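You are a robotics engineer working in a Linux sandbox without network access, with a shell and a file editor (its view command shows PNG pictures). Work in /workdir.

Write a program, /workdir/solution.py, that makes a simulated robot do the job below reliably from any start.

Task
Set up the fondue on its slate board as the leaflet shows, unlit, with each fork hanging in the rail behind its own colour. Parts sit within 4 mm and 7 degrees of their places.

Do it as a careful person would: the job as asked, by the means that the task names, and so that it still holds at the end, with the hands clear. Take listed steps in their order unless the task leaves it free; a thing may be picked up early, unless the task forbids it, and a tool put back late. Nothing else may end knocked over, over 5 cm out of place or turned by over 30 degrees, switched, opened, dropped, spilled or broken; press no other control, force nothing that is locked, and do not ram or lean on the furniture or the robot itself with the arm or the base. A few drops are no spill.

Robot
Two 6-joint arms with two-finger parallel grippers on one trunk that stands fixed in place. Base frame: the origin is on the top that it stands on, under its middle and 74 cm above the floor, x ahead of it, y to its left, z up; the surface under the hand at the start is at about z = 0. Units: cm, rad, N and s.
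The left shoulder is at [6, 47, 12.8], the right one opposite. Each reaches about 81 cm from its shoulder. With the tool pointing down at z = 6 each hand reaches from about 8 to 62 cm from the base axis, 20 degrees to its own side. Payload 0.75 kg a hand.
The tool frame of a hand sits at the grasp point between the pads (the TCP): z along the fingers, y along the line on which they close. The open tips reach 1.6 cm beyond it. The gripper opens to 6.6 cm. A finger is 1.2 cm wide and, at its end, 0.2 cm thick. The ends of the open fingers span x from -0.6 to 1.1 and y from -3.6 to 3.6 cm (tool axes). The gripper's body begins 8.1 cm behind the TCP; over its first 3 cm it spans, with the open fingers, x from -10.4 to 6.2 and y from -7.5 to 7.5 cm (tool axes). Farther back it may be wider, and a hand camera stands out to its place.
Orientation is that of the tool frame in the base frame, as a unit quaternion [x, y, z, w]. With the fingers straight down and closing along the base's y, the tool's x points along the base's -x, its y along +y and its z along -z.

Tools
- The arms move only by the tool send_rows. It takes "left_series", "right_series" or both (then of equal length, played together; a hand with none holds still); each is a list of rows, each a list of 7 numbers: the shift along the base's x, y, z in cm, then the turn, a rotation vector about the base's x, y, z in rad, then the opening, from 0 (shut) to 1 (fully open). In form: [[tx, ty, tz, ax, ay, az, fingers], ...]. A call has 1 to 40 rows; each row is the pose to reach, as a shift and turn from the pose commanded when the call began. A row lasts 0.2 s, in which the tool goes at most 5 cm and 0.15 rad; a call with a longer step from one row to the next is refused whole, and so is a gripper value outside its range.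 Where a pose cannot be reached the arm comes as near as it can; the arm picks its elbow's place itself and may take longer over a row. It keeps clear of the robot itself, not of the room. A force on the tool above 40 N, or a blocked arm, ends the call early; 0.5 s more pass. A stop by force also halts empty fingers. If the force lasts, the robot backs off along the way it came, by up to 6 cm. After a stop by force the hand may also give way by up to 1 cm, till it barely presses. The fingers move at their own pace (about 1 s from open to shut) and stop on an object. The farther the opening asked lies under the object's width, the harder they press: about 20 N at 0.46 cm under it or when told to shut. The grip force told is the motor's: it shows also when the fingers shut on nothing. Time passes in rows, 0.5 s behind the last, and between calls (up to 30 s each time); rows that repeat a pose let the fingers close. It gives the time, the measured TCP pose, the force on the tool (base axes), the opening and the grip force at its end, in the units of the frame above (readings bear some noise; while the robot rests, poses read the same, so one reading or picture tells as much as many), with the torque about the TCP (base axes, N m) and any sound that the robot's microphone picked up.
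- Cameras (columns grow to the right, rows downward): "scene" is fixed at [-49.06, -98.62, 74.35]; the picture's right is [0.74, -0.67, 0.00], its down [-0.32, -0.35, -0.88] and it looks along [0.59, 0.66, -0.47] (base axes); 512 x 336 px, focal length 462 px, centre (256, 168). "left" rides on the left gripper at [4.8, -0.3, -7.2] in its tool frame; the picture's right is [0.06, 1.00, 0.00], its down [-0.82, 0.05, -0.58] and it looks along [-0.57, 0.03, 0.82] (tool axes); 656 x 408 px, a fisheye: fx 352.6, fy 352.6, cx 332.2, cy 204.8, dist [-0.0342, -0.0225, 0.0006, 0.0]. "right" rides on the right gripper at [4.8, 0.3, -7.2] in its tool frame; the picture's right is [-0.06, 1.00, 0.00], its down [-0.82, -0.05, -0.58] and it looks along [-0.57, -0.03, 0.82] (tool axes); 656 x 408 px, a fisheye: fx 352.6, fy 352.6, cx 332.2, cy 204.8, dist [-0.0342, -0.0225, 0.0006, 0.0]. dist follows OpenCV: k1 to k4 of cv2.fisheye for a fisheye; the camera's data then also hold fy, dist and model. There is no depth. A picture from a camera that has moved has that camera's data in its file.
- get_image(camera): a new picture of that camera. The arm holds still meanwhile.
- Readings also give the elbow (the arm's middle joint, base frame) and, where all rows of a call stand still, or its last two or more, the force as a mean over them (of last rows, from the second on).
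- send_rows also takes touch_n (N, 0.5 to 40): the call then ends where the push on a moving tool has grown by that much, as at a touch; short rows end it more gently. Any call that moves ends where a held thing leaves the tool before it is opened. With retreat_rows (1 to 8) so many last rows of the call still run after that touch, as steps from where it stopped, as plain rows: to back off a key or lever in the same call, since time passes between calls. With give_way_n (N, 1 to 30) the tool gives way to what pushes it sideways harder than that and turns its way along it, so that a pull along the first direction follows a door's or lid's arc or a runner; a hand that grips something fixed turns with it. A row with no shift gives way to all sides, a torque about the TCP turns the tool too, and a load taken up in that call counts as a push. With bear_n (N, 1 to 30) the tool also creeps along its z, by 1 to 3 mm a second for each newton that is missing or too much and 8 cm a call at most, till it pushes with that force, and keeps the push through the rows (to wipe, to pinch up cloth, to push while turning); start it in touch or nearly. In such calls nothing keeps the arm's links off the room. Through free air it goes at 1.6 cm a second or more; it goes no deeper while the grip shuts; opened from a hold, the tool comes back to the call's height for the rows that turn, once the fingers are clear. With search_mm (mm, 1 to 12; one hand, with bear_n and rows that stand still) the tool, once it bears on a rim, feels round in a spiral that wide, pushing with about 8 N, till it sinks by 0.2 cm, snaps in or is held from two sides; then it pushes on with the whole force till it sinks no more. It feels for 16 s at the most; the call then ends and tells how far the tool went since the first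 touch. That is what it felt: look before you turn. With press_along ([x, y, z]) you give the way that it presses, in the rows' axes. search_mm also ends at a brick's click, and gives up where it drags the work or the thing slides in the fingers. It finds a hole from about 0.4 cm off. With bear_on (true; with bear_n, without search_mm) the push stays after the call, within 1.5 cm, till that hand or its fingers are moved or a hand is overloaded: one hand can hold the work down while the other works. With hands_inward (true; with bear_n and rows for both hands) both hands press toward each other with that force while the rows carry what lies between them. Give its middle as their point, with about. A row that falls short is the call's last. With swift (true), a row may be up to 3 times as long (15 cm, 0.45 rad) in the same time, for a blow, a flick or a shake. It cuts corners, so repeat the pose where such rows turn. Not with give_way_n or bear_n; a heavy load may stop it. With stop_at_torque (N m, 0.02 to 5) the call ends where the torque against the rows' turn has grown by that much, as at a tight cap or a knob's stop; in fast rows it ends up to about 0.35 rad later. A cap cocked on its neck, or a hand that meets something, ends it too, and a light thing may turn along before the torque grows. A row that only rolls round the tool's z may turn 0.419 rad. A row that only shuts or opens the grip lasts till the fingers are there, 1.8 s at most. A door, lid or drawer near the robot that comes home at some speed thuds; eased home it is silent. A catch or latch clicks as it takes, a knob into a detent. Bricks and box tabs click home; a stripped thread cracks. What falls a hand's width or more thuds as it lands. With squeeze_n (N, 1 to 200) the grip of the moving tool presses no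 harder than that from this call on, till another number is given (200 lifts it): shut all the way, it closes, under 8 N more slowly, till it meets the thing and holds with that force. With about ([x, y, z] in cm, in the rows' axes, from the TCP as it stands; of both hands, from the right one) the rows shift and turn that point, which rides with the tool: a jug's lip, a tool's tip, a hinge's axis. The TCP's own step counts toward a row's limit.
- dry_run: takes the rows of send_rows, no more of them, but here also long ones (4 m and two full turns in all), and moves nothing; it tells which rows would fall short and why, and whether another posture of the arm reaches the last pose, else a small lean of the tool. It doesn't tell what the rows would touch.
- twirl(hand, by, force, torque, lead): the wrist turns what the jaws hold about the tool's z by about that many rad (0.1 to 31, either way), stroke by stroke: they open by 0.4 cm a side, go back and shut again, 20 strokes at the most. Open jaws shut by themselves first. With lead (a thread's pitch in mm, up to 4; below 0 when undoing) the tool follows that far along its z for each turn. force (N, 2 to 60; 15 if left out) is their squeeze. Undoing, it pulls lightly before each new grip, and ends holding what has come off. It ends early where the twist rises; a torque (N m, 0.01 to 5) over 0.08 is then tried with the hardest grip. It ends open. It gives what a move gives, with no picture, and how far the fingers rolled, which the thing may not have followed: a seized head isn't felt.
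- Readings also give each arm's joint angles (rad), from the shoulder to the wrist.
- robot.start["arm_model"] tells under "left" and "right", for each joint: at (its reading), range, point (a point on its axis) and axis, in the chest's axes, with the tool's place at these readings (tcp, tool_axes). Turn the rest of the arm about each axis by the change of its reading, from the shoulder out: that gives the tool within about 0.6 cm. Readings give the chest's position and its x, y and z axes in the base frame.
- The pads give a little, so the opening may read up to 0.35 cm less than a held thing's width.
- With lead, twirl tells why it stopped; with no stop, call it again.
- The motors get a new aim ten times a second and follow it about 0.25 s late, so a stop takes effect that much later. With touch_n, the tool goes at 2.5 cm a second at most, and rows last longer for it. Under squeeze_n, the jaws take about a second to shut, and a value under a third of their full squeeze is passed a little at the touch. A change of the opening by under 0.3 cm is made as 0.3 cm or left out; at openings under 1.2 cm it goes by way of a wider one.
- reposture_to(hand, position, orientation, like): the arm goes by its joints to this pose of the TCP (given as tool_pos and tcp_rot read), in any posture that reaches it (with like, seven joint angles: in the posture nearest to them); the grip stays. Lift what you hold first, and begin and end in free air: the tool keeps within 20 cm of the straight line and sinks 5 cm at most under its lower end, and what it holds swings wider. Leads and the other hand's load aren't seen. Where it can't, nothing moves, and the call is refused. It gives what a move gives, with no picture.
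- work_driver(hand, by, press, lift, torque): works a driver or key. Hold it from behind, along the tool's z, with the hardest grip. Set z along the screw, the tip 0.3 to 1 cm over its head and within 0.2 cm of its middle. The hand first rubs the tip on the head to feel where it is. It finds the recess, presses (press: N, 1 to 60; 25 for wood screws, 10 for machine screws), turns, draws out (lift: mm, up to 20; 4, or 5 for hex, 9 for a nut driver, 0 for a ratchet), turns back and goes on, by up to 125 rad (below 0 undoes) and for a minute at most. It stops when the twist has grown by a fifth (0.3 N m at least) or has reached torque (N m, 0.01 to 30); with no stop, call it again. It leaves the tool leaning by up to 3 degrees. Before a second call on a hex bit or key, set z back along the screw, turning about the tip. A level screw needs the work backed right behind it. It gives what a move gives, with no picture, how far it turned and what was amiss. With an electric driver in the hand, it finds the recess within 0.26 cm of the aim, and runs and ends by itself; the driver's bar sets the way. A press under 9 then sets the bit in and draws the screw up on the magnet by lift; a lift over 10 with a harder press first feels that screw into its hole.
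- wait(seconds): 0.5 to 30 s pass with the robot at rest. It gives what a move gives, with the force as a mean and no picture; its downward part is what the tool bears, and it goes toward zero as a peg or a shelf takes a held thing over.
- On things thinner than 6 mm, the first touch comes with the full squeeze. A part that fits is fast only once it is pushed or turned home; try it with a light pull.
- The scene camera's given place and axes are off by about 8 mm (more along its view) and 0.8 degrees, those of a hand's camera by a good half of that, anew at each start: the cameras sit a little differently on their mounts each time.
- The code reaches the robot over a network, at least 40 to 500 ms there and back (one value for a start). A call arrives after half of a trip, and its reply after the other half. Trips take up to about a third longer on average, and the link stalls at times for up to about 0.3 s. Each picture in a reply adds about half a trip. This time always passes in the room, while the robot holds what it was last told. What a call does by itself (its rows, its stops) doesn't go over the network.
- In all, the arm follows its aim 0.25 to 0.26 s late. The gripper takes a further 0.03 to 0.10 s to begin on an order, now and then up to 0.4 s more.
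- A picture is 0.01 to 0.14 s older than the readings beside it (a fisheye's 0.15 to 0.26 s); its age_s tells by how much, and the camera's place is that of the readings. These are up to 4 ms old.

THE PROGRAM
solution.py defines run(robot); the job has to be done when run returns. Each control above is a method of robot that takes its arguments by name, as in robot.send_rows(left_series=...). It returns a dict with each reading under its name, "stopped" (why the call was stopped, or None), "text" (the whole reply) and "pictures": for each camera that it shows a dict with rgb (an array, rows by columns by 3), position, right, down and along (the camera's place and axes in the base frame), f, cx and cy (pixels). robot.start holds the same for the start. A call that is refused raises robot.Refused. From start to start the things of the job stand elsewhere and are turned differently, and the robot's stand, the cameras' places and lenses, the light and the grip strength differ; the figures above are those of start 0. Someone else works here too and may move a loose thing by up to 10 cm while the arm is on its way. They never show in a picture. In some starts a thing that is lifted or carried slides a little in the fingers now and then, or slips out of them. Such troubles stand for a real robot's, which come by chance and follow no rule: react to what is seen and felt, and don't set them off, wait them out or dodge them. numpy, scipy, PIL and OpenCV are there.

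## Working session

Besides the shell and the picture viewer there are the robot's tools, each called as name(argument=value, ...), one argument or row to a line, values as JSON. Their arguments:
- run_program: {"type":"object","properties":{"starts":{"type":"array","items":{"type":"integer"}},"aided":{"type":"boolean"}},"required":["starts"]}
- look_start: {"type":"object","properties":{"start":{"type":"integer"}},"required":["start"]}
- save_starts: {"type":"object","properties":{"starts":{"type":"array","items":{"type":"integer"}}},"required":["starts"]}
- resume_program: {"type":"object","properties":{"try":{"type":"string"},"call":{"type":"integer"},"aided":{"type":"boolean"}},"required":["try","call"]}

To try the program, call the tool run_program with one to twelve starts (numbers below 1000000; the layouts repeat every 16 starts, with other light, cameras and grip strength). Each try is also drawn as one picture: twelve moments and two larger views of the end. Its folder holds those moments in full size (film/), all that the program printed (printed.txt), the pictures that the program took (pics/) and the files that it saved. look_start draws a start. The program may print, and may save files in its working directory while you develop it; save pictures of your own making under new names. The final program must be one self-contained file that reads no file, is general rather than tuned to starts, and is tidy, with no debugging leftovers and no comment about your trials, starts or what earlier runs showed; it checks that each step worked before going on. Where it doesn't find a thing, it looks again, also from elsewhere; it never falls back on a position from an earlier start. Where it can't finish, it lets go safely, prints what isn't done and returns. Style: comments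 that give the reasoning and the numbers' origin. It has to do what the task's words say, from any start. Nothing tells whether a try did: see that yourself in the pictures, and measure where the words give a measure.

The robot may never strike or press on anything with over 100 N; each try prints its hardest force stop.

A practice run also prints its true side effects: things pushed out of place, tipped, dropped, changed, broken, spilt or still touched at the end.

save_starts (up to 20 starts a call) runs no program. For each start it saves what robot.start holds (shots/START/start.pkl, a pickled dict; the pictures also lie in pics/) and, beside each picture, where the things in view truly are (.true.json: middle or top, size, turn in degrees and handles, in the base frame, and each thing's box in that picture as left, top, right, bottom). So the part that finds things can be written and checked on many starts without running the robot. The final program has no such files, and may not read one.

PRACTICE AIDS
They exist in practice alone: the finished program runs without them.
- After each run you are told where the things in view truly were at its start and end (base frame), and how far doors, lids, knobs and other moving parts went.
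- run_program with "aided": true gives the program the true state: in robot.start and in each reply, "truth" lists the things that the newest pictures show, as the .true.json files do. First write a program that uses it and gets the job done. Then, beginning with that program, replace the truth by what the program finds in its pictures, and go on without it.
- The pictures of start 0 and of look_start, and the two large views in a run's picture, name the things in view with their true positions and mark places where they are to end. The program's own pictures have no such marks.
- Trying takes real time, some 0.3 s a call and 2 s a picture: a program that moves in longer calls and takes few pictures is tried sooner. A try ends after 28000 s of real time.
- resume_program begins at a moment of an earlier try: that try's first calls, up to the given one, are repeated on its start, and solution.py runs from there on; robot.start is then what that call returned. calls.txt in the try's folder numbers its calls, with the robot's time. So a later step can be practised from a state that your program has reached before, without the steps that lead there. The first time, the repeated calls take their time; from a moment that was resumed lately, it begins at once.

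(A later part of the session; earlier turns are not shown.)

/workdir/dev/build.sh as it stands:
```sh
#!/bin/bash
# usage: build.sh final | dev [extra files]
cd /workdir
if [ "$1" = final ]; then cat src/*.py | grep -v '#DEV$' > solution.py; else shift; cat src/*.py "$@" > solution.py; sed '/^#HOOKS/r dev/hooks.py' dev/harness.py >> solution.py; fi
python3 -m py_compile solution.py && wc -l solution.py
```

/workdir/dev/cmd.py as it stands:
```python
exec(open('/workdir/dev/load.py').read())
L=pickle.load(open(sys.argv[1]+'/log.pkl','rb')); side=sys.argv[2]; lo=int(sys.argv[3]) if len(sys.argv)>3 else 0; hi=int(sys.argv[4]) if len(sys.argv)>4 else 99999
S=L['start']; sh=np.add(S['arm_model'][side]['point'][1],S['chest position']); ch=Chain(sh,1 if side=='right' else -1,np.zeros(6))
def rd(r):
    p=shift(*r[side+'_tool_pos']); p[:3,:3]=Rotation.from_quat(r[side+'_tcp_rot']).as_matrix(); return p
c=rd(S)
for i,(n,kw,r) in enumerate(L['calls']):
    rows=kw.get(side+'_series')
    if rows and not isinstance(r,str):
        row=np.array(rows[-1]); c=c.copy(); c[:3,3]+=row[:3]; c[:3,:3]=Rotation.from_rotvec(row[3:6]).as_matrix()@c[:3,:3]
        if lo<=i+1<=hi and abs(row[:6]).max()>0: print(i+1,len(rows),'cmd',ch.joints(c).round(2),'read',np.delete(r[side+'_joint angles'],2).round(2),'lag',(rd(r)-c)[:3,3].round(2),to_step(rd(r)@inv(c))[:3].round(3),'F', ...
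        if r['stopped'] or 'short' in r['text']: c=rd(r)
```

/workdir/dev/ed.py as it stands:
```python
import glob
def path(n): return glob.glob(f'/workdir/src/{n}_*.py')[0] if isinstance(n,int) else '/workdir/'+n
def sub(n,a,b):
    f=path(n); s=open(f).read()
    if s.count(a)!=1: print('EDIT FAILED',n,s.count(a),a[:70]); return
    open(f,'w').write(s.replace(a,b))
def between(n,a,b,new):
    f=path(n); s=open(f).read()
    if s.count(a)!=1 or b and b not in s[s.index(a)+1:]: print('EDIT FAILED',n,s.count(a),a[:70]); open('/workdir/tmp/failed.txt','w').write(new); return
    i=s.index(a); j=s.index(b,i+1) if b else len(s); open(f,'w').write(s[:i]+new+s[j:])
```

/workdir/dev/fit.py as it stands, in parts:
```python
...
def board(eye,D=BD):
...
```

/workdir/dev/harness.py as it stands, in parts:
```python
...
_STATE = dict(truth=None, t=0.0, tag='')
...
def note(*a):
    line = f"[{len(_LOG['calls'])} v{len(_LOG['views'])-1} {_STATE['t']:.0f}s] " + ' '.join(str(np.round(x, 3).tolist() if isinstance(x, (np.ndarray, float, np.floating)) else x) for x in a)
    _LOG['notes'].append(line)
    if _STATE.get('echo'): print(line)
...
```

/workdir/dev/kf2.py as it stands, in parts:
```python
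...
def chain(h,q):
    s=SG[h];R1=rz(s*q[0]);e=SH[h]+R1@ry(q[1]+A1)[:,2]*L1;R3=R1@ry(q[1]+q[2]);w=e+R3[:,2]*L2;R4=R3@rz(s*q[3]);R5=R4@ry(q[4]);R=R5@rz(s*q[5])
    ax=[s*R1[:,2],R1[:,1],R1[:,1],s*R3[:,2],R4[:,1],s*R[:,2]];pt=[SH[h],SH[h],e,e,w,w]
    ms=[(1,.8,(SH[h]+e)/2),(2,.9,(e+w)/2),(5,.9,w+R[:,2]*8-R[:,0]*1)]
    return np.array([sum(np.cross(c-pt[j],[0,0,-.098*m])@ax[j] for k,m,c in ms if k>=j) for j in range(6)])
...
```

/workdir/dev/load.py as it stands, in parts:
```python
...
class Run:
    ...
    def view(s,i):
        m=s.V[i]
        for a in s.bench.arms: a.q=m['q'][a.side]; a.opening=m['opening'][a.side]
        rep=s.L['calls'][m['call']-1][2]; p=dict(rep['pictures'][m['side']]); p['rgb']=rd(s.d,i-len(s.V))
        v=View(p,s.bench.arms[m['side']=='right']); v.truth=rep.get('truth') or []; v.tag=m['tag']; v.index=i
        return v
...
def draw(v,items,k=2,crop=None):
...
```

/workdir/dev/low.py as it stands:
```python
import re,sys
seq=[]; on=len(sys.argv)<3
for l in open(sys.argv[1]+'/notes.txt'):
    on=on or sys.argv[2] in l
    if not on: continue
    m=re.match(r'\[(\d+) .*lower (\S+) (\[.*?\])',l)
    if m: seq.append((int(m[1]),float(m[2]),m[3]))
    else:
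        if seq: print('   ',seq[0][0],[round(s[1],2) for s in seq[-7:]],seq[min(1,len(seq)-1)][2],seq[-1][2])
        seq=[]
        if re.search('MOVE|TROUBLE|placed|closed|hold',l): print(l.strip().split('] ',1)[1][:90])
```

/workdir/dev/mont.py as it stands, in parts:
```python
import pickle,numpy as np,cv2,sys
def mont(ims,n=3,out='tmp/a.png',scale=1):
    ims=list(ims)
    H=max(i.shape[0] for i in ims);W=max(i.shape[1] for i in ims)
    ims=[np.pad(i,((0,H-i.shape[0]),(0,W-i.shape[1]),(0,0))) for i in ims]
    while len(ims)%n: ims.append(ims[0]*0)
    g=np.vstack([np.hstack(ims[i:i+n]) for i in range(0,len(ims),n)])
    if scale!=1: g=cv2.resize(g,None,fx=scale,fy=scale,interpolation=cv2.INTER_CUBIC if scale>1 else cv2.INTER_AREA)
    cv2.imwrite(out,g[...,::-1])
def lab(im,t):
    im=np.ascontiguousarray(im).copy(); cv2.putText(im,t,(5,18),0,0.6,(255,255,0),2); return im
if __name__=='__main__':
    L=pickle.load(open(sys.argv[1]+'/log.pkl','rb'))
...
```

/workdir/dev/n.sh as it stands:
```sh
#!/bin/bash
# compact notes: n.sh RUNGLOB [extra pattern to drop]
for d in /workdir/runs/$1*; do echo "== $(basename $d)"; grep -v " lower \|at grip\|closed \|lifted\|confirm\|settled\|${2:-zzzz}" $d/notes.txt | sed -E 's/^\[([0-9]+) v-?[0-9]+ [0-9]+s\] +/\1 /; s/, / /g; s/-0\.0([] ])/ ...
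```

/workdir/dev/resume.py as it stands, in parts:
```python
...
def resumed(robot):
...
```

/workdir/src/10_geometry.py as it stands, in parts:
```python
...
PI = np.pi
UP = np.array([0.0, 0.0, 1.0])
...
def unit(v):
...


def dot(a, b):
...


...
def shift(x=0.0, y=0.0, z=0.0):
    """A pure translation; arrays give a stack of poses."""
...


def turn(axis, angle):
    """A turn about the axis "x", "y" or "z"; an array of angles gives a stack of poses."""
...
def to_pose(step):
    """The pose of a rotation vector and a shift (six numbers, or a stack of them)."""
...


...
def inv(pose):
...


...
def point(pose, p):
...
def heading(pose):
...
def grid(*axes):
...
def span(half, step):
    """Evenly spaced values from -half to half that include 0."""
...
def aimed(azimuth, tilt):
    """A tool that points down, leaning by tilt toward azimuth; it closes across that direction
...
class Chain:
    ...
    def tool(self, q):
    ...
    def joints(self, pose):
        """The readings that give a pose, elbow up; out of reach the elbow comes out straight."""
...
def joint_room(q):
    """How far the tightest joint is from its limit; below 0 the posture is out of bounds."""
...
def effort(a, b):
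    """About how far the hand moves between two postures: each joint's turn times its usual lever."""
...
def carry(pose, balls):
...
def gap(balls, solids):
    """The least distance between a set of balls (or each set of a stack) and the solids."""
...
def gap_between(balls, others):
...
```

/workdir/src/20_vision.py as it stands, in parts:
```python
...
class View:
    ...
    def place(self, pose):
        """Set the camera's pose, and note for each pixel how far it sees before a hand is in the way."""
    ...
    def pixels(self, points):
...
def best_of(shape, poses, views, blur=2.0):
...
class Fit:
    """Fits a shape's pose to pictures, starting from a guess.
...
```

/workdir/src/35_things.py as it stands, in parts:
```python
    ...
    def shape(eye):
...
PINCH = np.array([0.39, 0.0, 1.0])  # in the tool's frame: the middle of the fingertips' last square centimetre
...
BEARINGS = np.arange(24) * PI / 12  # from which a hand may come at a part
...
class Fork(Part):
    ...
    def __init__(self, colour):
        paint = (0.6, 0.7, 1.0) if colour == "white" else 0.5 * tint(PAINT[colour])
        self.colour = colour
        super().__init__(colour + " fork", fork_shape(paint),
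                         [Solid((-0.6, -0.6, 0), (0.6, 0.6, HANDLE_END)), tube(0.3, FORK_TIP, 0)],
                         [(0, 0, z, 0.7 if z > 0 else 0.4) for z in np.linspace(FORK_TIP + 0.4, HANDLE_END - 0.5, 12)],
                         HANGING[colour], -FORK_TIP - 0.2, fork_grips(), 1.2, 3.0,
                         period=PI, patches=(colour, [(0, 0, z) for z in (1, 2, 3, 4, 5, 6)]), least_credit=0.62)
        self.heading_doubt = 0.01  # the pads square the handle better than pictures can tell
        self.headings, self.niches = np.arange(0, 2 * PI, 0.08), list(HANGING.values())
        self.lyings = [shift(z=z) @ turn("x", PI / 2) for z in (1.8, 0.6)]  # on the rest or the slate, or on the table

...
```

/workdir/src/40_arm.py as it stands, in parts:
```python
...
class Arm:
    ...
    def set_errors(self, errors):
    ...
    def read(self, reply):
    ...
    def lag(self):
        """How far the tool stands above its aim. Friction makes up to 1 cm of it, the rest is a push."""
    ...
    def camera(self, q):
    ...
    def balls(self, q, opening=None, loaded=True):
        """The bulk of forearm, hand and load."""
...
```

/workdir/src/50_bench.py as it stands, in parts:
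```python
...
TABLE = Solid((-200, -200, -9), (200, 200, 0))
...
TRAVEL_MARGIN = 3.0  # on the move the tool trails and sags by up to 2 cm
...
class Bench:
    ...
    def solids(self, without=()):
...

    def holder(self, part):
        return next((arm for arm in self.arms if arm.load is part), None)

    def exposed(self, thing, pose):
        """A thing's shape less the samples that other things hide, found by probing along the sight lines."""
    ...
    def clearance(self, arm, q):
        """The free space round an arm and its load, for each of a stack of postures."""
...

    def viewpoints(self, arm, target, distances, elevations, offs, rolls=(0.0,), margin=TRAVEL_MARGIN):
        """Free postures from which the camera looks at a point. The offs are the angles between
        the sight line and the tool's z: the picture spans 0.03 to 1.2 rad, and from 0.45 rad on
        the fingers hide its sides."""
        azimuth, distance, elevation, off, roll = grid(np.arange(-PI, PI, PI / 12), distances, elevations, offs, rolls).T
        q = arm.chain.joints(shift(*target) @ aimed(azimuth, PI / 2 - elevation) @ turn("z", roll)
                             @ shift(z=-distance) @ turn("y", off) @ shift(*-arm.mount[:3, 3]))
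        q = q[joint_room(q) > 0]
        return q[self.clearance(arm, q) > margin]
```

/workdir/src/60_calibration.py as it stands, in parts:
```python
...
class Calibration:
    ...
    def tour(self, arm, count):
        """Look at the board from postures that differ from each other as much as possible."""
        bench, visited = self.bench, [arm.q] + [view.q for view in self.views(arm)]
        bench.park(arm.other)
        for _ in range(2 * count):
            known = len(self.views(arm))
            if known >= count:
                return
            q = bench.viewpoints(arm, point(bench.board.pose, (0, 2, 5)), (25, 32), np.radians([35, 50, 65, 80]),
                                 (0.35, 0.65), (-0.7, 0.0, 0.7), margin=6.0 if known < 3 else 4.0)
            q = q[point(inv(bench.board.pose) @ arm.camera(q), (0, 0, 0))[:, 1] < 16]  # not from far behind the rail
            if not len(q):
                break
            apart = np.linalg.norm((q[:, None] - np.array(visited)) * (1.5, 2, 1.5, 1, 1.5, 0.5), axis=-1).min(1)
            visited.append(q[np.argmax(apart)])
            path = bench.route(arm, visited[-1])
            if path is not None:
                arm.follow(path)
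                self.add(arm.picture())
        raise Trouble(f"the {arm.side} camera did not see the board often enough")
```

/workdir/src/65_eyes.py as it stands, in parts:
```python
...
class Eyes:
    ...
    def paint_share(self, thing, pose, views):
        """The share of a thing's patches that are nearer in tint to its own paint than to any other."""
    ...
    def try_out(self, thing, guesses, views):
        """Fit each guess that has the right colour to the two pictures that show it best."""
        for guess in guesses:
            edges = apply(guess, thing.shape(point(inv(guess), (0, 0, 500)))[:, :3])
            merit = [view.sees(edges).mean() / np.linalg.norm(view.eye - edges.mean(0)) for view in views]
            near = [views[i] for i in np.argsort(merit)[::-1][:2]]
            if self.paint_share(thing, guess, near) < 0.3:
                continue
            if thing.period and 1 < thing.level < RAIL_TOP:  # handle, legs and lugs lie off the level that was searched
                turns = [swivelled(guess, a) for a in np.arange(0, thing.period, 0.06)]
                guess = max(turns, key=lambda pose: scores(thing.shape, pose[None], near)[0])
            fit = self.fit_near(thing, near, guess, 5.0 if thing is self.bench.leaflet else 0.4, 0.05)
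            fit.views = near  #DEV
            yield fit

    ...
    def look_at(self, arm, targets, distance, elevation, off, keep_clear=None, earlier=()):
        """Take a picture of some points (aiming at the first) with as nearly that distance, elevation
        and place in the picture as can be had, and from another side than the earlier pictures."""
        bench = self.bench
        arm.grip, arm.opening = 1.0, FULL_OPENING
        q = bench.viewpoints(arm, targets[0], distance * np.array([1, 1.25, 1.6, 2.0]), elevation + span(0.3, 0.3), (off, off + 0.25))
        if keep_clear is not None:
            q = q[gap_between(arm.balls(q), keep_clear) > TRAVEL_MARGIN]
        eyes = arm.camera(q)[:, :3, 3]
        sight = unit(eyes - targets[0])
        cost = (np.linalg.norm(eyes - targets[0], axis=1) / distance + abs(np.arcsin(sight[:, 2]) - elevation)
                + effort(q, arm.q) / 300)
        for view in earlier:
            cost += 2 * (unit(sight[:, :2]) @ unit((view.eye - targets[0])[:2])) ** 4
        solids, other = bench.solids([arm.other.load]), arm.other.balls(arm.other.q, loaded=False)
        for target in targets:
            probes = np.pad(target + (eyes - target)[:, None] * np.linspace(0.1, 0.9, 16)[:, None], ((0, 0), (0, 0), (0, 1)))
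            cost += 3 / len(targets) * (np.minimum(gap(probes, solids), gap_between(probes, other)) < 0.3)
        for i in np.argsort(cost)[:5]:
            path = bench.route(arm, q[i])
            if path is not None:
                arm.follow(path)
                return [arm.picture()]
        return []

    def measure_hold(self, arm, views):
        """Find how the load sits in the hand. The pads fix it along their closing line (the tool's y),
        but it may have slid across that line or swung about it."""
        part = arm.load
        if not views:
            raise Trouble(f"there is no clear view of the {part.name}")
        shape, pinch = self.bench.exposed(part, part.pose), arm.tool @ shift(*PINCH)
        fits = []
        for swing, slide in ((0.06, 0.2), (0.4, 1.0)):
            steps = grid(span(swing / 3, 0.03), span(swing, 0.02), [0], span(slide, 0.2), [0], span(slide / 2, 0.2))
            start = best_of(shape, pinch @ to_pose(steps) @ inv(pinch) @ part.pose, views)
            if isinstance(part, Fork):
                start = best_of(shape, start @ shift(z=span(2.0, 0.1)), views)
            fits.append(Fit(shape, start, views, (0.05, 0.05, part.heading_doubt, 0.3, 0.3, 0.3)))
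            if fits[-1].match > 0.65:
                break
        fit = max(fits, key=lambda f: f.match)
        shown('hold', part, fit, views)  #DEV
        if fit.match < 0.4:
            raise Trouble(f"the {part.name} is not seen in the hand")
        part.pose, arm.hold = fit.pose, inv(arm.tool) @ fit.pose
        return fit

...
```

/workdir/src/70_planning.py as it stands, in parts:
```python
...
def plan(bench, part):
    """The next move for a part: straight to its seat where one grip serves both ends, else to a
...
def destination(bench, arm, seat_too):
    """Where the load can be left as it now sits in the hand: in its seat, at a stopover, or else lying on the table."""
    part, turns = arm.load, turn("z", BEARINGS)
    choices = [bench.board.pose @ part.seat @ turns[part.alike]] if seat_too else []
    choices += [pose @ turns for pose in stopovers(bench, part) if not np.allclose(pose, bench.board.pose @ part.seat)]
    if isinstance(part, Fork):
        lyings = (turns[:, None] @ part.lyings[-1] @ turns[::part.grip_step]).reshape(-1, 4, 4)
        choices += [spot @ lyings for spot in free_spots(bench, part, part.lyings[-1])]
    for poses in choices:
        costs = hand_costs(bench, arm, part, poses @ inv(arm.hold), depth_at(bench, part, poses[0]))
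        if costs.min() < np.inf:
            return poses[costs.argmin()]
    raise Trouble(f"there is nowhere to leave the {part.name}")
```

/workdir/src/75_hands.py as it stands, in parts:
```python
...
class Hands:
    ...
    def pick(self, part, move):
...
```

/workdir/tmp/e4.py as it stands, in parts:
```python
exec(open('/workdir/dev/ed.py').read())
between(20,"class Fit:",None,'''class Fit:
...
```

```bash
cd /workdir; cat > dev/state.py <<'E'
exec(open('/workdir/dev/load.py').read())
def state(d,call=None):
    R=Run(d); C=R.L['checkpoints']; k=min(C) if call is None else max(k for k in C if k<=call); c=C[k]; b=R.bench; b.unexplored=[]
    T={t.name:t for t in b.things}
    for n,p in c['poses'].items(): T[n].pose=p; T[n].lost,T[n].fallen=c['flags'][n]
    rep=[r for _,_,r in R.L['calls'][:k] if isinstance(r,dict) and 'left_tool_pos' in r][-1]
    for a,s in zip(b.arms,c['arms']):
        a.set_errors(s['errors']); a.command,a.grip,a.hold=s['command'],s['grip'],s['hold']; a.load=T.get(s['load']); a.read(rep)
    return R,b,T
if __name__=='__main__':
    R,b,T=state(sys.argv[1],int(sys.argv[2]) if len(sys.argv)>2 else None)
    print(*[f'{t.name[:6]} {t.pose[:3,3].round(1).tolist()} {np.degrees(heading(t.pose)):.0f};' for t in b.things if t.pose is not None])
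E
python3 dev/state.py runs/016_start4; python3 dev/state.py runs/016_start5; dev/n.sh 016_start7 "inspect\|register" | grep -A14 "MOVE burner" | head -16;  dev/n.sh 016_start9 "inspect\|register" | grep -B3 -A22 -m1 STOP | cut -c1-110;  dev/n.sh 016_start6 "inspect\|register" | grep -A44 -m1 "MOVE blue" | cut -c1-80
```

```text
board [41.4, -11.6, 0.0] -91; fork r [41.0, -45.2, -0.0] 106; leafle [56.7, -37.6, -0.0] -91; red fo [42.4, -47.3, 0.6] 105; yellow [39.1, -34.9, 0.6] 106; green  [44.1, -55.2, 1.8] 105; blue f [39.6, -39.1, 1.8] 105; white  [42.9, -51.2, 1.8] 106; purple [40.7, -43.2, 1.8] 105; burner [19.6, -2.5, 0.0] 0; fuel t [18.7, 10.9, -0.0] 0; flame  [17.3, -20.7, 0.0] -70; pot st [29.7, 12.7, 0.0] 35; fondue [53.9, 21.4, -0.0] 151; splash [23.8, 29.0, 0.0] -0;
board [36.0, 5.0, 0.0] -89; fork r [39.0, -26.5, 0.0] 89; leafle [54.0, -29.7, -0.0] -83; red fo [39.1, -28.6, 1.8] 89; yellow [40.4, -15.4, 0.6] 90; green  [38.9, -37.1, 1.8] 88; blue f [40.3, -19.9, 0.6] 88; white  [38.8, -32.8, 1.8] 88; purple [39.3, -24.2, 1.8] 88; burner [15.3, 8.4, 0.0] -0; fuel t [17.8, 0.5, 0.0] 0; flame  [15.8, -8.6, 0.0] 171; pot st [9.0, 20.8, -0.0] 139; fondue [47.1, 36.3, 0.0] -166; splash [28.5, 56.1, 0.0] -0;
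793 MOVE burner holder left 1.294 tilt 12.0 0 [0 -2.2 1.4]
801 TROUBLE the burner holder is not where it was
807 search burner holder#64 244 .91 .75 turn [0 0 0] nose [-.06 -.1 0]
807 MOVE burner holder left 1.294 tilt 12.0 0 [0 -2.2 1.4]
812 TROUBLE the burner holder is not where it was
856 search burner holder#67 240 .62 .62 turn [0 0 0] nose [3.21 -12.51 0]
882 search burner holder#68 240 .62 .62 turn [0 0 0] nose [3.21 -12.51 0]
882 TROUBLE the burner holder is nowhere in sight
889 search burner holder#69 244 .9 .9 turn [0 0 0] nose [-.04 .03 0]
889 MOVE burner holder left 1.837 tilt 18.0 0 [0 -2.2 1.4]
918 hold#72 182 .93  turn [-.02 .02 .01] nose [-.03 -.08 .06]
929 lowered .105 .105 TRUE [-.04 -2.3 2.5] 14
939 placed [.01 0 0 .02 .13 .06] TRUE [-.04 -2.2 2.5] 14
939 MOVE fuel tin left 1.24 tilt 12.0 0 [0 -2.2 1.8]
969 hold#76 195 .89  turn [.02 0 .01] nose [.01 .09 .05]
986 lowered .072 .072 TRUE [-.04 -2.3 3.4] -29
962 lowered 0 0 TRUE [.04 -2.2 4.9] -120
972 placed [0 0 0 -.01 -.03 -.06] TRUE [.04 -2.2 4.9] -120
972 MOVE fondue pot left 2.581 tilt 30 0 [0 -2.2 7.7]
994 STOP stopped in row 4 (left hand): the force on the tool passed its limit at 40 N (the readings are from a
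994 TROUBLE the left arm was stopped
996 STOP stopped in row 4 (left hand): the force on the tool passed its limit at 40 N (the readings are from a
996 TROUBLE the left arm was stopped
998 STOP stopped in row 5 (left hand): the force on the tool passed its limit at 40 N (the readings are from a
998 TROUBLE the left arm was stopped
1002 STOP stopped in row 5 (left hand): the force on the tool passed its limit at 40 N (the readings are from 
1002 TROUBLE the left arm was stopped
1006 STOP stopped in row 6 (left hand): the force on the tool passed its limit at 40 N (the readings are from 
1006 TROUBLE the left arm was stopped
1010 STOP stopped in row 5 (left hand): the force on the tool passed its limit at 40 N (the readings are from 
1010 TROUBLE the left arm was stopped
1032 placed [-.03 -.05 -.01 -.69 .02 .62] TRUE [-20.63 18.44 3.6] 160
1038 search fondue pot#83 399 .61 .61 turn [-.05 -.05 -2.97] nose [.92 .46 -.59]
1038 MOVE fondue pot left 1.93 tilt 12.0 0 [0 -2.2 7.7]
1070 hold#86 321 .53  turn [.01 .06 -.03] nose [-.53 -.14 -.41]
1079 lowered .077 .077 TRUE [-.06 -2.1 11.3] -180
1089 placed [0 -.01 0 .07 .04 .19] TRUE [.04 -2.1 11.3] -180
1089 MOVE splash guard left 1.319 tilt 18.0 0 [0 -2.2 14.1]
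1120 hold#90 213 .89  turn [0 .03 -.01] nose [-.16 -.1 -.03]
1128 lowered .1 .1 TRUE [.04 -2.1 15.2] 89
1138 placed [0 0 0 .28 .12 .31] TRUE [.04 -2.1 15.2] 89
1138 MOVE splash guard left 1.437 tilt 18.0 0 [0 -2.2 14.1]
389 MOVE blue fork right 3.143 tilt 90 0 [2.0 8.4 12.8]
417 hold#37 187 .81  turn [-.03 -.03 0] nose [.42 -.45 .05]
429 lowered 9.735 9.939 TRUE [1.85 8.33 21.3] 0
440 hold#38 189 .85  turn [.05 .04 .04] nose [-.47 .56 .01]
449 lowered 9.743 9.724 TRUE [2.05 8.44 21.1] -2
459 hold#39 182 .88  turn [.01 .01 .04] nose [-.16 .32 .03]
472 lowered 9.764 9.754 TRUE [2.25 8.54 21.1] -4
482 hold#40 200 .82  turn [.02 -.02 .04] nose [.24 .25 .01]
491 lowered 9.773 9.753 TRUE [2.26 8.24 21.1] -6
501 hold#41 209 .67  turn [.02 -.04 .03] nose [.6 .36 .02]
510 lowered 9.719 9.709 TRUE [2.36 8.04 21.1] -8
520 hold#42 205 .84  turn [.02 .09 -.03] nose [-1.25 .21 .05]
528 hold#43 201 .83  turn [0 -.02 .01] nose [.41 -.03 -.05]
542 lowered 9.7 9.7 TRUE [2.46 8.24 21.1] -7
554 hold#44 206 .68  turn [.01 0 .01] nose [-.05 .22 .05]
567 lowered 9.735 9.776 TRUE [2.45 8.34 21.1] -7
570 TROUBLE the blue fork does not go in
583 hold#45 209 .67  turn [.01 -.02 .01] nose [.23 .19 -.01]
596 lowered 9.715 9.734 TRUE [2.76 8.25 21.1] -7
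606 hold#46 161 .88  turn [-.04 .05 .11] nose [-.73 -.39 .05]
614 hold#47 206 .75  turn [0 -.03 .03] nose [.39 .02 -.02]
628 lowered 9.731 9.711 TRUE [2.56 8.25 21.1] -15
638 hold#48 155 .93  turn [0 .06 .03] nose [-.81 -.12 -.06]
645 hold#49 170 .88  turn [-.02 -.01 .03] nose [.13 -.25 .15]
657 lowered 9.825 9.805 TRUE [2.45 8.44 21.1] -18
666 hold#50 176 .91  turn [.02 .01 -.03] nose [-.11 .07 -.1]
677 lowered 9.724 9.815 TRUE [2.35 8.44 21.2] -17
687 hold#51 172 .9  turn [-.01 -.01 -.03] nose [.08 -.11 .03]
695 lowered 9.755 9.937 TRUE [2.35 8.44 21.3] -15
704 hold#52 185 .79  turn [.02 -.02 -.03] nose [.35 .21 -.03]
719 lowered 9.696 9.696 TRUE [2.36 8.24 21.1] -13
722 TROUBLE the blue fork does not go in
735 hold#53 204 .85  turn [-.06 .01 -.03] nose [-.32 -.67 0]
743 lowered 9.757 9.737 TRUE [6.25 8.51 21.1] 3
753 hold#54 181 .81  turn [-.01 0 -.03] nose [.04 -.22 -.02]
765 lowered 9.718 9.698 TRUE [5.95 8.41 21.1] 5
775 hold#55 184 .9  turn [0 0 -.03] nose [.01 -.05 .03]
799 lowered .024 .024 TRUE [6.05 8.41 11.4] 7
809 placed [.01 -.02 0 -.18 -.04 -.06] TRUE [6.05 8.41 11.3] 7
809 MOVE blue fork right 3.292 tilt 70 0 [2.0 8.4 12.8]
849 hold#60 199 .82  turn [0 -.01 0] nose [.12 -.61 -.1]
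879 lowered -.045 -.045 TRUE [1.95 8.34 11.3] -6
889 placed [-.01 0 0 -.01 .02 -.08] TRUE [1.95 8.34 11.3] -6
889 MOVE white fork right 2.671 tilt 90 0 [6.0 8.4 12.8]
918 hold#65 158 .82  turn [.02 .01 -.03] nose [.02 .14 -.09]
```

```bash
cd /workdir && python3 dev/low.py runs/016_start6 "MOVE blue" | head -22 | cut -c1-130; cat > dev/tips.py <<'E'
# tips.py RUN fit#... : zoom on the fork's tip in the fit's views, and in the picture after the next lowering
exec(open('/workdir/dev/load.py').read())
R=Run(sys.argv[1]); T={t.name:t for t in R.bench.things}; rows=[]
def zoom(v,items,c,k=4,w=300,h=300):
    im=draw(v,items,k); p=v.pixels(c)*k; x=int(np.clip(p[0]-w/2,0,im.shape[1]-w)); y=int(np.clip(p[1]-h/2,0,im.shape[0]-h)); return im[y:y+h,x:x+w].copy()
for a in sys.argv[2:]:
    f=R.L['fits'][int(a)]; c=point(f['pose'],(0,0,-9.6)); row=[]
    for i,cam in zip(f['views'],f['cams']):
        v=R.view(i); v.place(cam); e=point(inv(f['board']),v.eye)-point(inv(f['board']),c)
        row.append(lab(zoom(v,[(T[f['name']].shape,f['pose']),(rail_shape,f['board'])],c),f'#{a} {e.round(0)}'))
    v=R.view(f['views'][-1]+1); v.place(cam); row.append(lab(zoom(v,[],c),'after'))
    rows.append(np.vstack(row))
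cv2.imwrite('/workdir/tmp/a.png',np.hstack(rows)[...,::-1])
E
python3 dev/tips.py runs/016_start6 37 38 39 40 44 45; python3 dev/cmd.py runs/016_start9 left 992 1011 | sed 's/cmd.*read//' | cut -c1-150
```

```text
MOVE blue fork right 3.143 tilt 90.0 0.0 [2.0, 8.4, 12.8]
  closed 1.09 [-0.002, -0.0, -0.006] [0.041, -0.022, 0.107]
  hold#37 187 0.81  turn [-0.03, -0.03, 0.0] nose [0.42, -0.45, 0.05]
    424 [10.03, 9.73, 9.78, 9.73, 9.73] [0.032, -0.001] [-0.151, 0.039]
  hold#38 189 0.85  turn [0.05, 0.04, 0.04] nose [-0.47, 0.56, 0.01]
    444 [10.13, 9.78, 9.75, 9.74, 9.74] [-0.015, 0.064] [-0.085, 0.028]
  hold#39 182 0.88  turn [0.01, 0.01, 0.04] nose [-0.16, 0.32, 0.03]
    467 [10.08, 9.8, 9.77, 9.76, 9.76] [-0.062, 0.032] [-0.121, 0.041]
  hold#40 200 0.82  turn [0.02, -0.02, 0.04] nose [0.24, 0.25, 0.01]
    485 [10.04, 9.91, 9.78, 9.78, 9.78, 9.77] [0.02, -0.191] [0.021, -0.095]
  hold#41 209 0.67  turn [0.02, -0.04, 0.03] nose [0.6, 0.36, 0.02]
    504 [10.16, 9.97, 9.76, 9.72, 9.73, 9.72] [-0.004, 0.004] [-0.127, -0.082]
  hold#42 205 0.84  turn [0.02, 0.09, -0.03] nose [-1.25, 0.21, 0.05]
  hold#43 201 0.83  turn [0.0, -0.02, 0.01] nose [0.41, -0.03, -0.05]
    536 [10.11, 9.91, 9.72, 9.7, 9.73, 9.7] [-0.057, -0.05] [-0.07, -0.061]
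  hold#44 206 0.68  turn [0.01, 0.0, 0.01] nose [-0.05, 0.22, 0.05]
    562 [10.05, 9.83, 9.72, 9.73, 9.73] [0.1, -0.072] [-0.051, -0.088]
TROUBLE the blue fork does not go in
  hold#45 209 0.67  turn [0.01, -0.02, 0.01] nose [0.23, 0.19, -0.01]
    591 [10.0, 9.77, 9.71, 9.71, 9.71] [0.028, -0.069] [-0.147, -0.088]
  hold#46 161 0.88  turn [-0.04, 0.05, 0.11] nose [-0.73, -0.39, 0.05]
  hold#47 206 0.75  turn [-0.0, -0.03, 0.03] nose [0.39, 0.02, -0.02]
992 4  [ 0.29  0.86  0.77  0.05  1.05 -0.24] lag [-0.54  0.17 -3.28] [ 0.01  0.06 -0.03] F [3.3, 0.0, -10.6]  
993 1  [ 0.29  0.86  0.72  0.05  1.09 -0.21] lag [-0.4   0.21 -3.32] [ 0.01  0.06 -0.02] F [3.0, -1.0, -10.9]  
994 17 ings are from after the stop); the commanded pose is now the measured one
995 1  [ 0.29  0.86  0.72  0.04  1.16 -0.22] lag [ 0.05 -0.02 -0.35] [ 0.  0. -0.] F [-10.2, 2.7, -5.8]  
996 17 ings are from after the stop); the commanded pose is now the measured one
997 1  [ 0.29  0.86  0.71  0.04  1.23 -0.23] lag [-0.03 -0.01 -0.44] [ 0.    0.01 -0.  ] F [-18.4, 5.6, -6.8]  
998 13 ings are from after the stop); the commanded pose is now the measured one
999 4  [ 0.32  0.84  0.76 -0.05  1.22 -0.  ] lag [-0.    0.17 -1.25] [ 0.01  0.02 -0.  ] F [-12.0, 3.9, -7.7]  
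1000 1  [ 0.32  0.84  0.75 -0.05  1.23 -0.  ] lag [ 0.18  0.37 -1.64] [ 0.01  0.03 -0.01] F [4.7, -1.3, -5.5]  
1001 1  [ 0.33  0.84  0.73 -0.06  1.26  0.01] lag [ 0.06  0.41 -2.65] [ 0.01  0.04 -0.  ] F [2.8, -0.2, -10.5]  
1002 16 ings are from after the stop); the commanded pose is now the measured one
1003 1  [ 0.3   0.83  0.77 -0.06  1.3  -0.  ] lag [ 0.22  0.04 -0.12] [ 0.01 -0.   -0.  ] F [-13.8, 4.4, -5.5]  
1004 1  [ 0.3   0.83  0.78 -0.06  1.31 -0.  ] lag [ 0.37  0.1  -0.89] [ 0.01  0.   -0.01] F [7.5, -2.6, -6.0]  
1005 4  [ 0.3   0.84  0.7  -0.06  1.38  0.  ] lag [ 0.36  0.16 -1.25] [ 0.01  0.01 -0.  ] F [-7.5, 1.9, -8.9]  
1006 10 ings are from after the stop); the commanded pose is now the measured one
1007 1  [ 0.34  0.8   0.83 -0.15  1.26  0.26] lag [ 0.14  0.28 -0.32] [0.01 0.01 0.  ] F [-19.5, 6.5, -6.0]  
1008 1  [ 0.34  0.81  0.83 -0.15  1.28  0.26] lag [ 0.29  0.54 -1.12] [ 0.01  0.02 -0.  ] F [-11.0, 3.5, -8.5]  
1009 4  [ 0.34  0.81  0.8  -0.14  1.31  0.26] lag [ 0.16  0.57 -2.46] [ 0.02  0.04 -0.  ] F [2.7, -0.4, -11.4]  
1010 16 ings are from after the stop); the commanded pose is now the measured one
1011 1  [ 0.34  0.79  0.76 -0.15  1.45  0.24] lag [-0.04  0.02 -0.63] [0. 0. 0.] F [-18.3, 7.2, -7.9]  
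```

View /workdir/tmp/a.png

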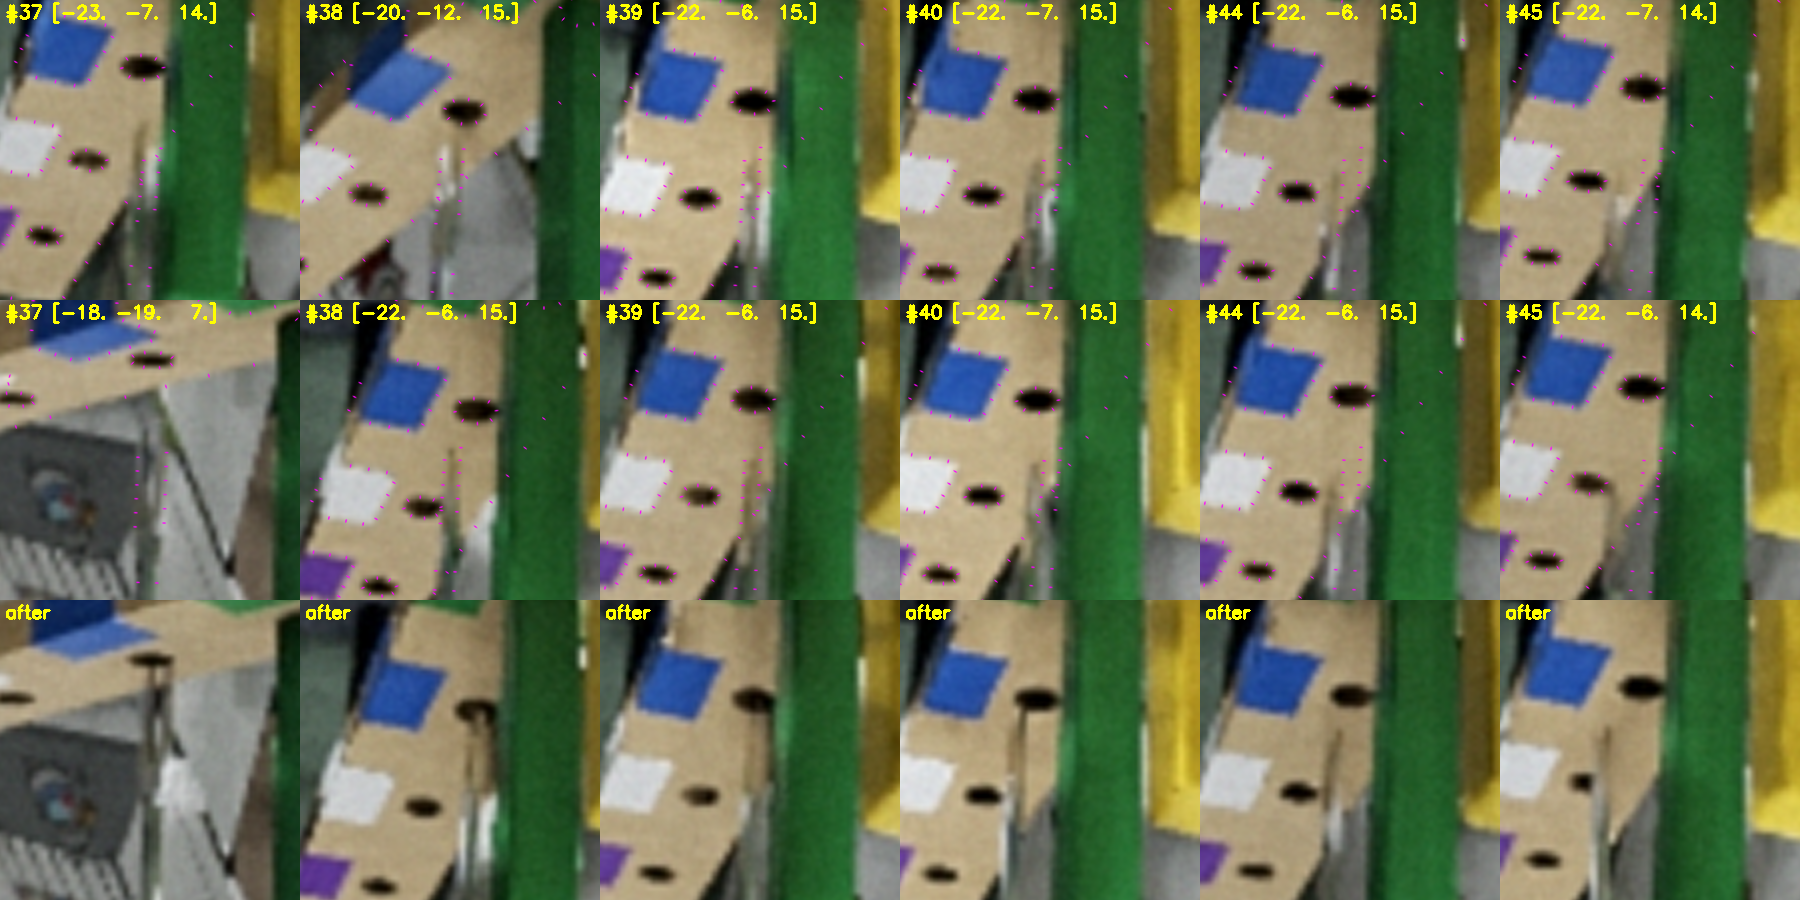

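```bash
cd /workdir && cat > tmp/e5.py <<'E'
exec(open('/workdir/dev/ed.py').read())
between(50,"    def viewpoints(",None,'''    def viewpoints(self, arm, target, distances, elevations, offs, asides=(0.0,), margin=TRAVEL_MARGIN):
        """Free postures from which the camera looks at a point. The offs are the angles between
        the sight line and the tool's z: the picture spans 0.03 to 1.2 rad, and from 0.45 rad on
        the fingers hide its sides. The asides put the point left or right of the picture's middle."""
        azimuth, distance, elevation, off, aside, roll = grid(BEARINGS, distances, elevations, offs, asides, span(0.7, 0.7)).T
        q = arm.chain.joints(shift(*target) @ aimed(azimuth, PI / 2 - elevation) @ turn("z", roll) @ shift(z=-distance)
                             @ turn("x", aside) @ turn("y", off) @ shift(*-arm.mount[:3, 3]))
        q = q[joint_room(q) > 0]
        return q[self.clearance(arm, q) > margin]


''')
sub(60,"(0.35, 0.65), (-0.7, 0.0, 0.7), margin=","(0.35, 0.65), margin=")
between(65,"        q = bench.viewpoints(arm, targets[0]","        solids, other = bench",'''        q = bench.viewpoints(arm, targets[0], distance * np.array([1, 1.25, 1.6, 2.0]), elevation + span(0.3, 0.3),
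                             (off, off + 0.25), span(0.35, 0.35))
        if keep_clear is not None:
            q = q[gap_between(arm.balls(q), keep_clear) > TRAVEL_MARGIN]
        cameras = arm.camera(q)
        eyes = cameras[:, :3, 3]
        sight = unit(eyes - targets[0])
        cost = np.linalg.norm(eyes - targets[0], axis=1) / distance
        for view in earlier:  # the error of a crossing grows as its sight lines close up
            cost /= np.maximum(abs(unit(sight[:, :2]) @ unit(np.cross(UP, view.eye - targets[0]))[:2]), 0.15)
        cost += (abs(np.arcsin(sight[:, 2]) - elevation) + 0.5 * abs(dot(sight, cameras[:, :3, 0]))
                 + 0.05 / (joint_room(q) + 0.1) + effort(q, arm.q) / 300)
''')
sub(65,"for i in np.argsort(cost)[:5]:","for i in np.argsort(cost)[:20:4]:")
between(65,"        shape, pinch = self.bench","        fit = max(fits, key=lambda f: f.match)",'''        shape, fits = self.bench.exposed(part, part.pose), []
        grip = inv(arm.hold)
        pinch = shift(*point(grip, PINCH)) @ turn("z", np.arctan2(-grip[0, 1], grip[1, 1]))  # in the part's frame
        for swing, slide in ((0.06, 0.2), (0.4, 1.0)):
            steps = grid(span(swing / 3, 0.03), span(swing, 0.02), [0], span(slide, 0.2), [0], span(slide / 2, 0.2))
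            start = best_of(shape, part.pose @ pinch @ to_pose(steps) @ inv(pinch), views)
            if isinstance(part, Fork):
                start = best_of(shape, start @ shift(z=span(2.0, 0.1)), views)
            fits.append(Fit(shape, start, views, (0.05, 0.05, part.heading_doubt, 0.3, 0.3, 0.3)))
            if fits[-1].match > 0.65:
                break
''')
sub(35,"self.heading_doubt = 0.01  #","self.heading_doubt = 1e-4  #")
sub(65,'''            if self.paint_share(thing, guess, near) < 0.3:
''','''            if self.paint_share(thing, guess, near) < 0.3 or not self.bench.could_rest(thing, guess):
''')
sub(65,"Fit each guess that has the right colour to","Fit each guess that is possible and has the right colour to")
sub(50,'''    def holder(self''','''    def could_rest(self, thing, pose):
        """Whether a part would neither float there nor be sunk in something."""
        if not isinstance(thing, Part) or any(np.allclose(pose, self.board.pose @ niche) for niche in thing.niches):
            return True
        cores = carry(pose, thing.balls * (1, 1, 1, 0))
        return 0.3 < gap(cores, self.solids([thing])) < gap(carry(thing.lyings[0], thing.balls * (1, 1, 1, 0)), [TABLE]) + 0.9

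    def holder(self''')
sub(35,'for z in (1.8, 0.6)]  # on the rest or the slate, or on the table','for z in (0.6, 1.8)]  # on the table, or on the rest or the slate')
s=open(path(70)).read().replace("lyings[-1]","lyings[0]"); open(path(70),'w').write(s)
E
python3 tmp/e5.py; cat > dev/x_pot.py <<'E'
def run(robot):
    _STATE['echo']=1
    job = resumed(robot); b=job.bench; pot=b.parts[-2]; m=plan(b,pot); job.hands.pick(pot,m); a=m.arm
    for step in (0.15,0.3,0.6,1.2):
        for sign in (1,-1):
            d=-sign*unit((a.tool[:3,3]-a.chain.shoulder)*(1,1,0)); n=int(4.8/step) if sign>0 else 12
            r=robot.send_rows(left_series=[[*(d*4.8*(i+1)/n),0,0,0,0] for i in range(n)]); a.read(r)
            note(step,sign,r['stopped'],a.q,r['left_wrist_force'],a.tool[:3,3])
            if r['stopped']: break
E
python3 dev/resume.py runs/016_start9 972; dev/build.sh dev tmp/resume.py dev/x_pot.py
```

```text
1985 solution.py
```

resume_program(
  try="016_start9",
  call=972,
  aided=true,
)

```text
start 9: the program ran to its end; ended at 1207 s after 19 calls; force stops 0; side effects: fd pot is still touched; picture: runs/017_start9/film.png
truly, at the start (base frame, cm): fondue board middle [41.9, 5.3, 6.3], turned -91.0 degrees; burner holder middle [17.3, 12.9, 1.1], turned 148.0 degrees; fuel tin middle [14.7, 28.7, 1.6], turned -1.0 degrees; flame regulator middle [23.1, 1.3, 0.9], turned 139.0 degrees; pot stand middle [26.8, 28.0, 3.5], turned -86.0 degrees; fondue pot middle [66.1, 22.1, 3.6], turned 28.0 degrees; splash guard middle [38.6, 54.1, 1.1], turned -180.0 degrees; fondue fork middle [25.2, -27.2, 1.8], turned -112.0 degrees; fondue fork middle [30.0, -15.6, 1.8], turned -112.0 degrees; fondue fork middle [22.0, -35.0, 1.8], turned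 -112.0 degrees; fondue fork middle [28.4, -19.5, 1.8], turned -112.0 degrees; fondue fork middle [23.6, -31.1, 1.8], turned -112.0 degrees; fondue fork middle [26.8, -23.4, 1.8], turned -112.0 degrees; fork rest middle [27.2, -25.8, 0.8], turned -112.0 degrees; leaflet middle [67.1, -21.0, 13.3], turned -81.0 degrees
truly, at the end (base frame, cm): fondue board middle [41.9, 5.3, 6.3], turned -91.0 degrees; burner holder middle [39.6, 5.3, 2.5], turned -79.0 degrees; fuel tin middle [39.6, 5.3, 3.4], turned -78.0 degrees; flame regulator middle [37.1, 5.3, 5.0], turned 179.0 degrees; pot stand middle [39.7, 5.3, 4.9], turned 149.0 degrees; fondue pot middle [65.9, 22.6, 4.8], turned 25.0 degrees; splash guard middle [38.6, 54.1, 1.1], turned -180.0 degrees; fondue fork middle [50.5, 15.1, 11.3], turned -94.0 degrees; fondue fork middle [50.5, 11.1, 11.3], turned -92.0 degrees; fondue fork middle [50.3, 7.1, 11.3], turned -94.0 degrees; fondue fork middle [50.3, 3.1, 11.3], turned -93.0 degrees; fondue fork middle [50.2, -0.9, 11.3], turned -92.0 degrees; fondue fork middle [50.1, -4.8, 11.3], turned -89.0 degrees; fork rest middle [27.2, -25.8, 0.8], turned -112.0 degrees
0.05] nose [0.0, -0.01, -0.03]
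[15 v1 1202s]   at grip [-0.001, 0.004, 0.003] [-0.066, -0.006, -0.075] 0.364
[16 v1 1203s]   closed 0.41 [0.0, 0.009, 0.007] [-0.077, 0.24, -0.108]
[19 v1 1207s] Traceback (most recent call last):
  File "solution.py", line 1979, in run
    _run(_Recorder(robot))
    ~~~~^^^^^^^^^^^^^^^^^^
  File "solution.py", line 1903, in run
    job = resumed(robot); b=job.bench; pot=b.parts[-2]; m=plan(b,pot); job.hands.pick(pot,m); a=m.arm
                                                                       ~~~~~~~~~~~~~~^^^^^^^
  File "solution.py", line 1688, in pick
    arm.glide(shift(z=depth) @ tool, shift(z=depth + HOVER) @ tool, 3)
    ~~~~~~~~~^^^^^^^^^^^^^^^^^^^^^^^^^^^^^^^^^^^^^^^^^^^^^^^^^^^^^^^^^
  File "solution.py", line 1051, in glide
    self.correct(frame, 0.6 * twist, offset)
    ~~~~~~~~~~~~^^^^^^^^^^^^^^^^^^^^^^^^^^^^
  File "solution.py", line 1030, in correct
    self.steer(to_pose([*twist, *pivot + offset]) @ shift(*-pivot) @ self.aim)
    ~~~~~~~~~~^^^^^^^^^^^^^^^^^^^^^^^^^^^^^^^^^^^^^^^^^^^^^^^^^^^^^^^^^^^^^^^^
  File "solution.py", line 1017, in steer
    self.play(self.as_read.tool(path[1:] + lead), pace=0.5)
    ~~~~~~~~~^^^^^^^^^^^^^^^^^^^^^^^^^^^^^^^^^^^^^^^^^^^^^^
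  File "solution.py", line 977, in play
    self.send(poses[index] @ to_pose(steps[index] * (where - index)[:, None]))
    ~~~~~~~~~^^^^^^^^^^^^^^^^^^^^^^^^^^^^^^^^^^^^^^^^^^^^^^^^^^^^^^^^^^^^^^^^^
  File "solution.py", line 967, in send
    raise Trouble(f"the {self.side} arm was stopped")
<run_path>.Trouble: the left arm was stopped

~~~~~~~~~^^^^^^^^^^^^^^^^^^^^^^^^^^^^^^^^^^^^^^^^^^^^^^^^^^^^^^^^^
  File "solution.py", line 1051, in glide
    self.correct(frame, 0.6 * twist, offset)
    ~~~~~~~~~~~~^^^^^^^^^^^^^^^^^^^^^^^^^^^^
  File "solution.py", line 1030, in correct
    self.steer(to_pose([*twist, *pivot + offset]) @ shift(*-pivot) @ self.aim)
    ~~~~~~~~~~^^^^^^^^^^^^^^^^^^^^^^^^^^^^^^^^^^^^^^^^^^^^^^^^^^^^^^^^^^^^^^^^
  File "solution.py", line 1017, in steer
    self.play(self.as_read.tool(path[1:] + lead), pace=0.5)
    ~~~~~~~~~^^^^^^^^^^^^^^^^^^^^^^^^^^^^^^^^^^^^^^^^^^^^^^
  File "solution.py", line 977, in play
    self.send(poses[index] @ to_pose(steps[index] * (where - index)[:, None]))
    ~~~~~~~~~^^^^^^^^^^^^^^^^^^^^^^^^^^^^^^^^^^^^^^^^^^^^^^^^^^^^^^^^^^^^^^^^^
  File "solution.py", line 967, in send
    raise Trouble(f"the {self.side} arm was stopped")
<run_path>.Trouble: the left arm was stopped

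[19 v1 1207s] cpu 1.104
```

```bash
cd /workdir && cat > tmp/e6.py <<'E'
exec(open('/workdir/dev/ed.py').read())
between(40,"            # Friction and load explain","            if stopped:\n                self.command",'''            # Friction and the pot's weight explain up to 4 cm and 0.1 rad of lag; more is a push.
            stopped = (reply["stopped"] or "short" in reply["text"]
                       or np.linalg.norm(lag[3:]) > 5.5 or np.linalg.norm(lag[:3]) > 0.2)
''')
E
python3 tmp/e6.py; dev/build.sh dev tmp/resume.py dev/x_pot.py
```

```text
1984 solution.py
```

resume_program(
  try="016_start9",
  call=972,
)

```text
start 9: the program ran to its end; ended at 1230 s after 26 calls; force stops 1, the hardest at 40 N; side effects: fd pot is still touched; picture: runs/018_start9/film.png
truly, at the start (base frame, cm): fondue board middle [41.9, 5.3, 6.3], turned -91.0 degrees; burner holder middle [17.3, 12.9, 1.1], turned 148.0 degrees; fuel tin middle [14.7, 28.7, 1.6], turned -1.0 degrees; flame regulator middle [23.1, 1.3, 0.9], turned 139.0 degrees; pot stand middle [26.8, 28.0, 3.5], turned -86.0 degrees; fondue pot middle [66.1, 22.1, 3.6], turned 28.0 degrees; splash guard middle [38.6, 54.1, 1.1], turned -180.0 degrees; fondue fork middle [25.2, -27.2, 1.8], turned -112.0 degrees; fondue fork middle [30.0, -15.6, 1.8], turned -112.0 degrees; fondue fork middle [22.0, -35.0, 1.8], turned -112.0 degrees; fondue fork middle [28.4, -19.5, 1.8], turned -112.0 degrees; fondue fork middle [23.6, -31.1, 1.8], turned -112.0 degrees; fondue fork middle [26.8, -23.4, 1.8], turned -112.0 degrees; fork rest middle [27.2, -25.8, 0.8], turned -112.0 degrees; leaflet middle [67.1, -21.0, 13.3], turned -81.0 degrees
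truly, at the end (base frame, cm): fondue board middle [41.9, 5.3, 6.3], turned -91.0 degrees; burner holder middle [39.6, 5.3, 2.5], turned -79.0 degrees; fuel tin middle [39.6, 5.3, 3.4], turned -78.0 degrees; flame regulator middle [37.1, 5.3, 5.0], turned 179.0 degrees; pot stand middle [39.7, 5.3, 4.9], turned 149.0 degrees; fondue pot middle [64.2, 22.7, 4.3], turned 25.0 degrees; splash guard middle [38.6, 54.1, 1.1], turned -180.0 degrees; fondue fork middle [50.5, 15.1, 11.3], turned -94.0 degrees; fondue fork middle [50.5, 11.1, 11.3], turned -92.0 degrees; fondue fork middle [50.3, 7.1, 11.3], turned -94.0 degrees; fondue fork middle [50.3, 3.1, 11.3], turned -93.0 degrees; fondue fork middle [50.2, -0.9, 11.3], turned -92.0 degrees; fondue fork middle [50.1, -4.8, 11.3], turned -89.0 degrees; fork rest middle [27.2, -25.8, 0.8], turned -112.0 degrees
[7 v0 1193s]   confirm#0 114 0.71 0.71 turn [0.0, -0.0, -0.03] nose [-0.14, 0.3, 0.08]
[11 v1 1197s]   confirm#1 103 0.7 0.7 turn [0.0, -0.0, 0.05] nose [0.03, -0.01, -0.03]
[15 v1 1201s]   at grip [0.004, -0.0, -0.0] [0.061, -0.052, 0.095] 0.281
[16 v1 1203s]   closed 0.46 [0.006, 0.003, -0.004] [0.042, 0.157, 0.077]
[19 v1 1207s]   lifted 0.51 [-0.008, -0.011, 0.003] [-0.091, 0.04, 0.343] -3.244
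[20 v1 1214s] 0.15 1 None [0.324, 0.57, 1.233, -0.077, 0.837, 0.029] [19.2, -6.3, -5.7] [63.733, 28.942, 10.684]
[21 v1 1217s] 0.15 -1 None [0.324, 0.744, 0.882, -0.071, 0.985, 0.022] [-19.0, 6.5, -6.7] [68.261, 27.448, 12.266]
[22 v1 1221s] 0.3 1 None [0.325, 0.57, 1.236, -0.078, 0.834, 0.031] [19.9, -7.2, -5.7] [63.683, 28.902, 10.614]
[23 v1 1224s] 0.3 -1 None [0.325, 0.743, 0.886, -0.071, 0.983, 0.022] [-18.8, 6.1, -6.5] [68.212, 27.389, 12.216]
[24 v1 1226s] STOP stopped in row 5 (left hand): the force on the tool passed its limit at 40 N (the readings are from after the stop); the commanded pose is now the measured one t: 1225.5 | left_tool_pos: [65.86, 28.15, 7.46] | left_tcp_rot: [0.165, 0.96, -0.005, 0.227] | left_wrist_force: [-12.2, 5.2, -6.1] | left_torque: [0.08, -0.33, 0.02] | left_grip_width: 0.51 | left_grip_force: 24.3 | left_joint angles: [0.323, 0.737, 0.0, 1.025, -0.073, 0.929, 0.012] | left_elbow: [29.28, 39.21, 30
[24 v1 1226s] 0.6 1 stopped in row 5 (left hand): the force on the tool passed its limit at 40 N (the readings are from after the stop); the commanded pose is now the measured one [0.323, 0.735, 1.026, -0.072, 0.927, 0.013] [-12.2, 5.2, -6.1] [66.361, 28.098, 7.693]
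[25 v1 1227s] 1.2 1 None [0.324, 0.581, 1.328, -0.083, 0.799, 0.029] [16.4, -6.1, -6.2] [62.008, 29.575, 6.783]
[26 v1 1230s] 1.2 -1 None [0.327, 0.73, 1.027, -0.079, 0.927, 0.015] [-17.2, 6.4, -5.1] [66.347, 27.977, 8.029]
[26 v1 1230s] cpu 0.941
```

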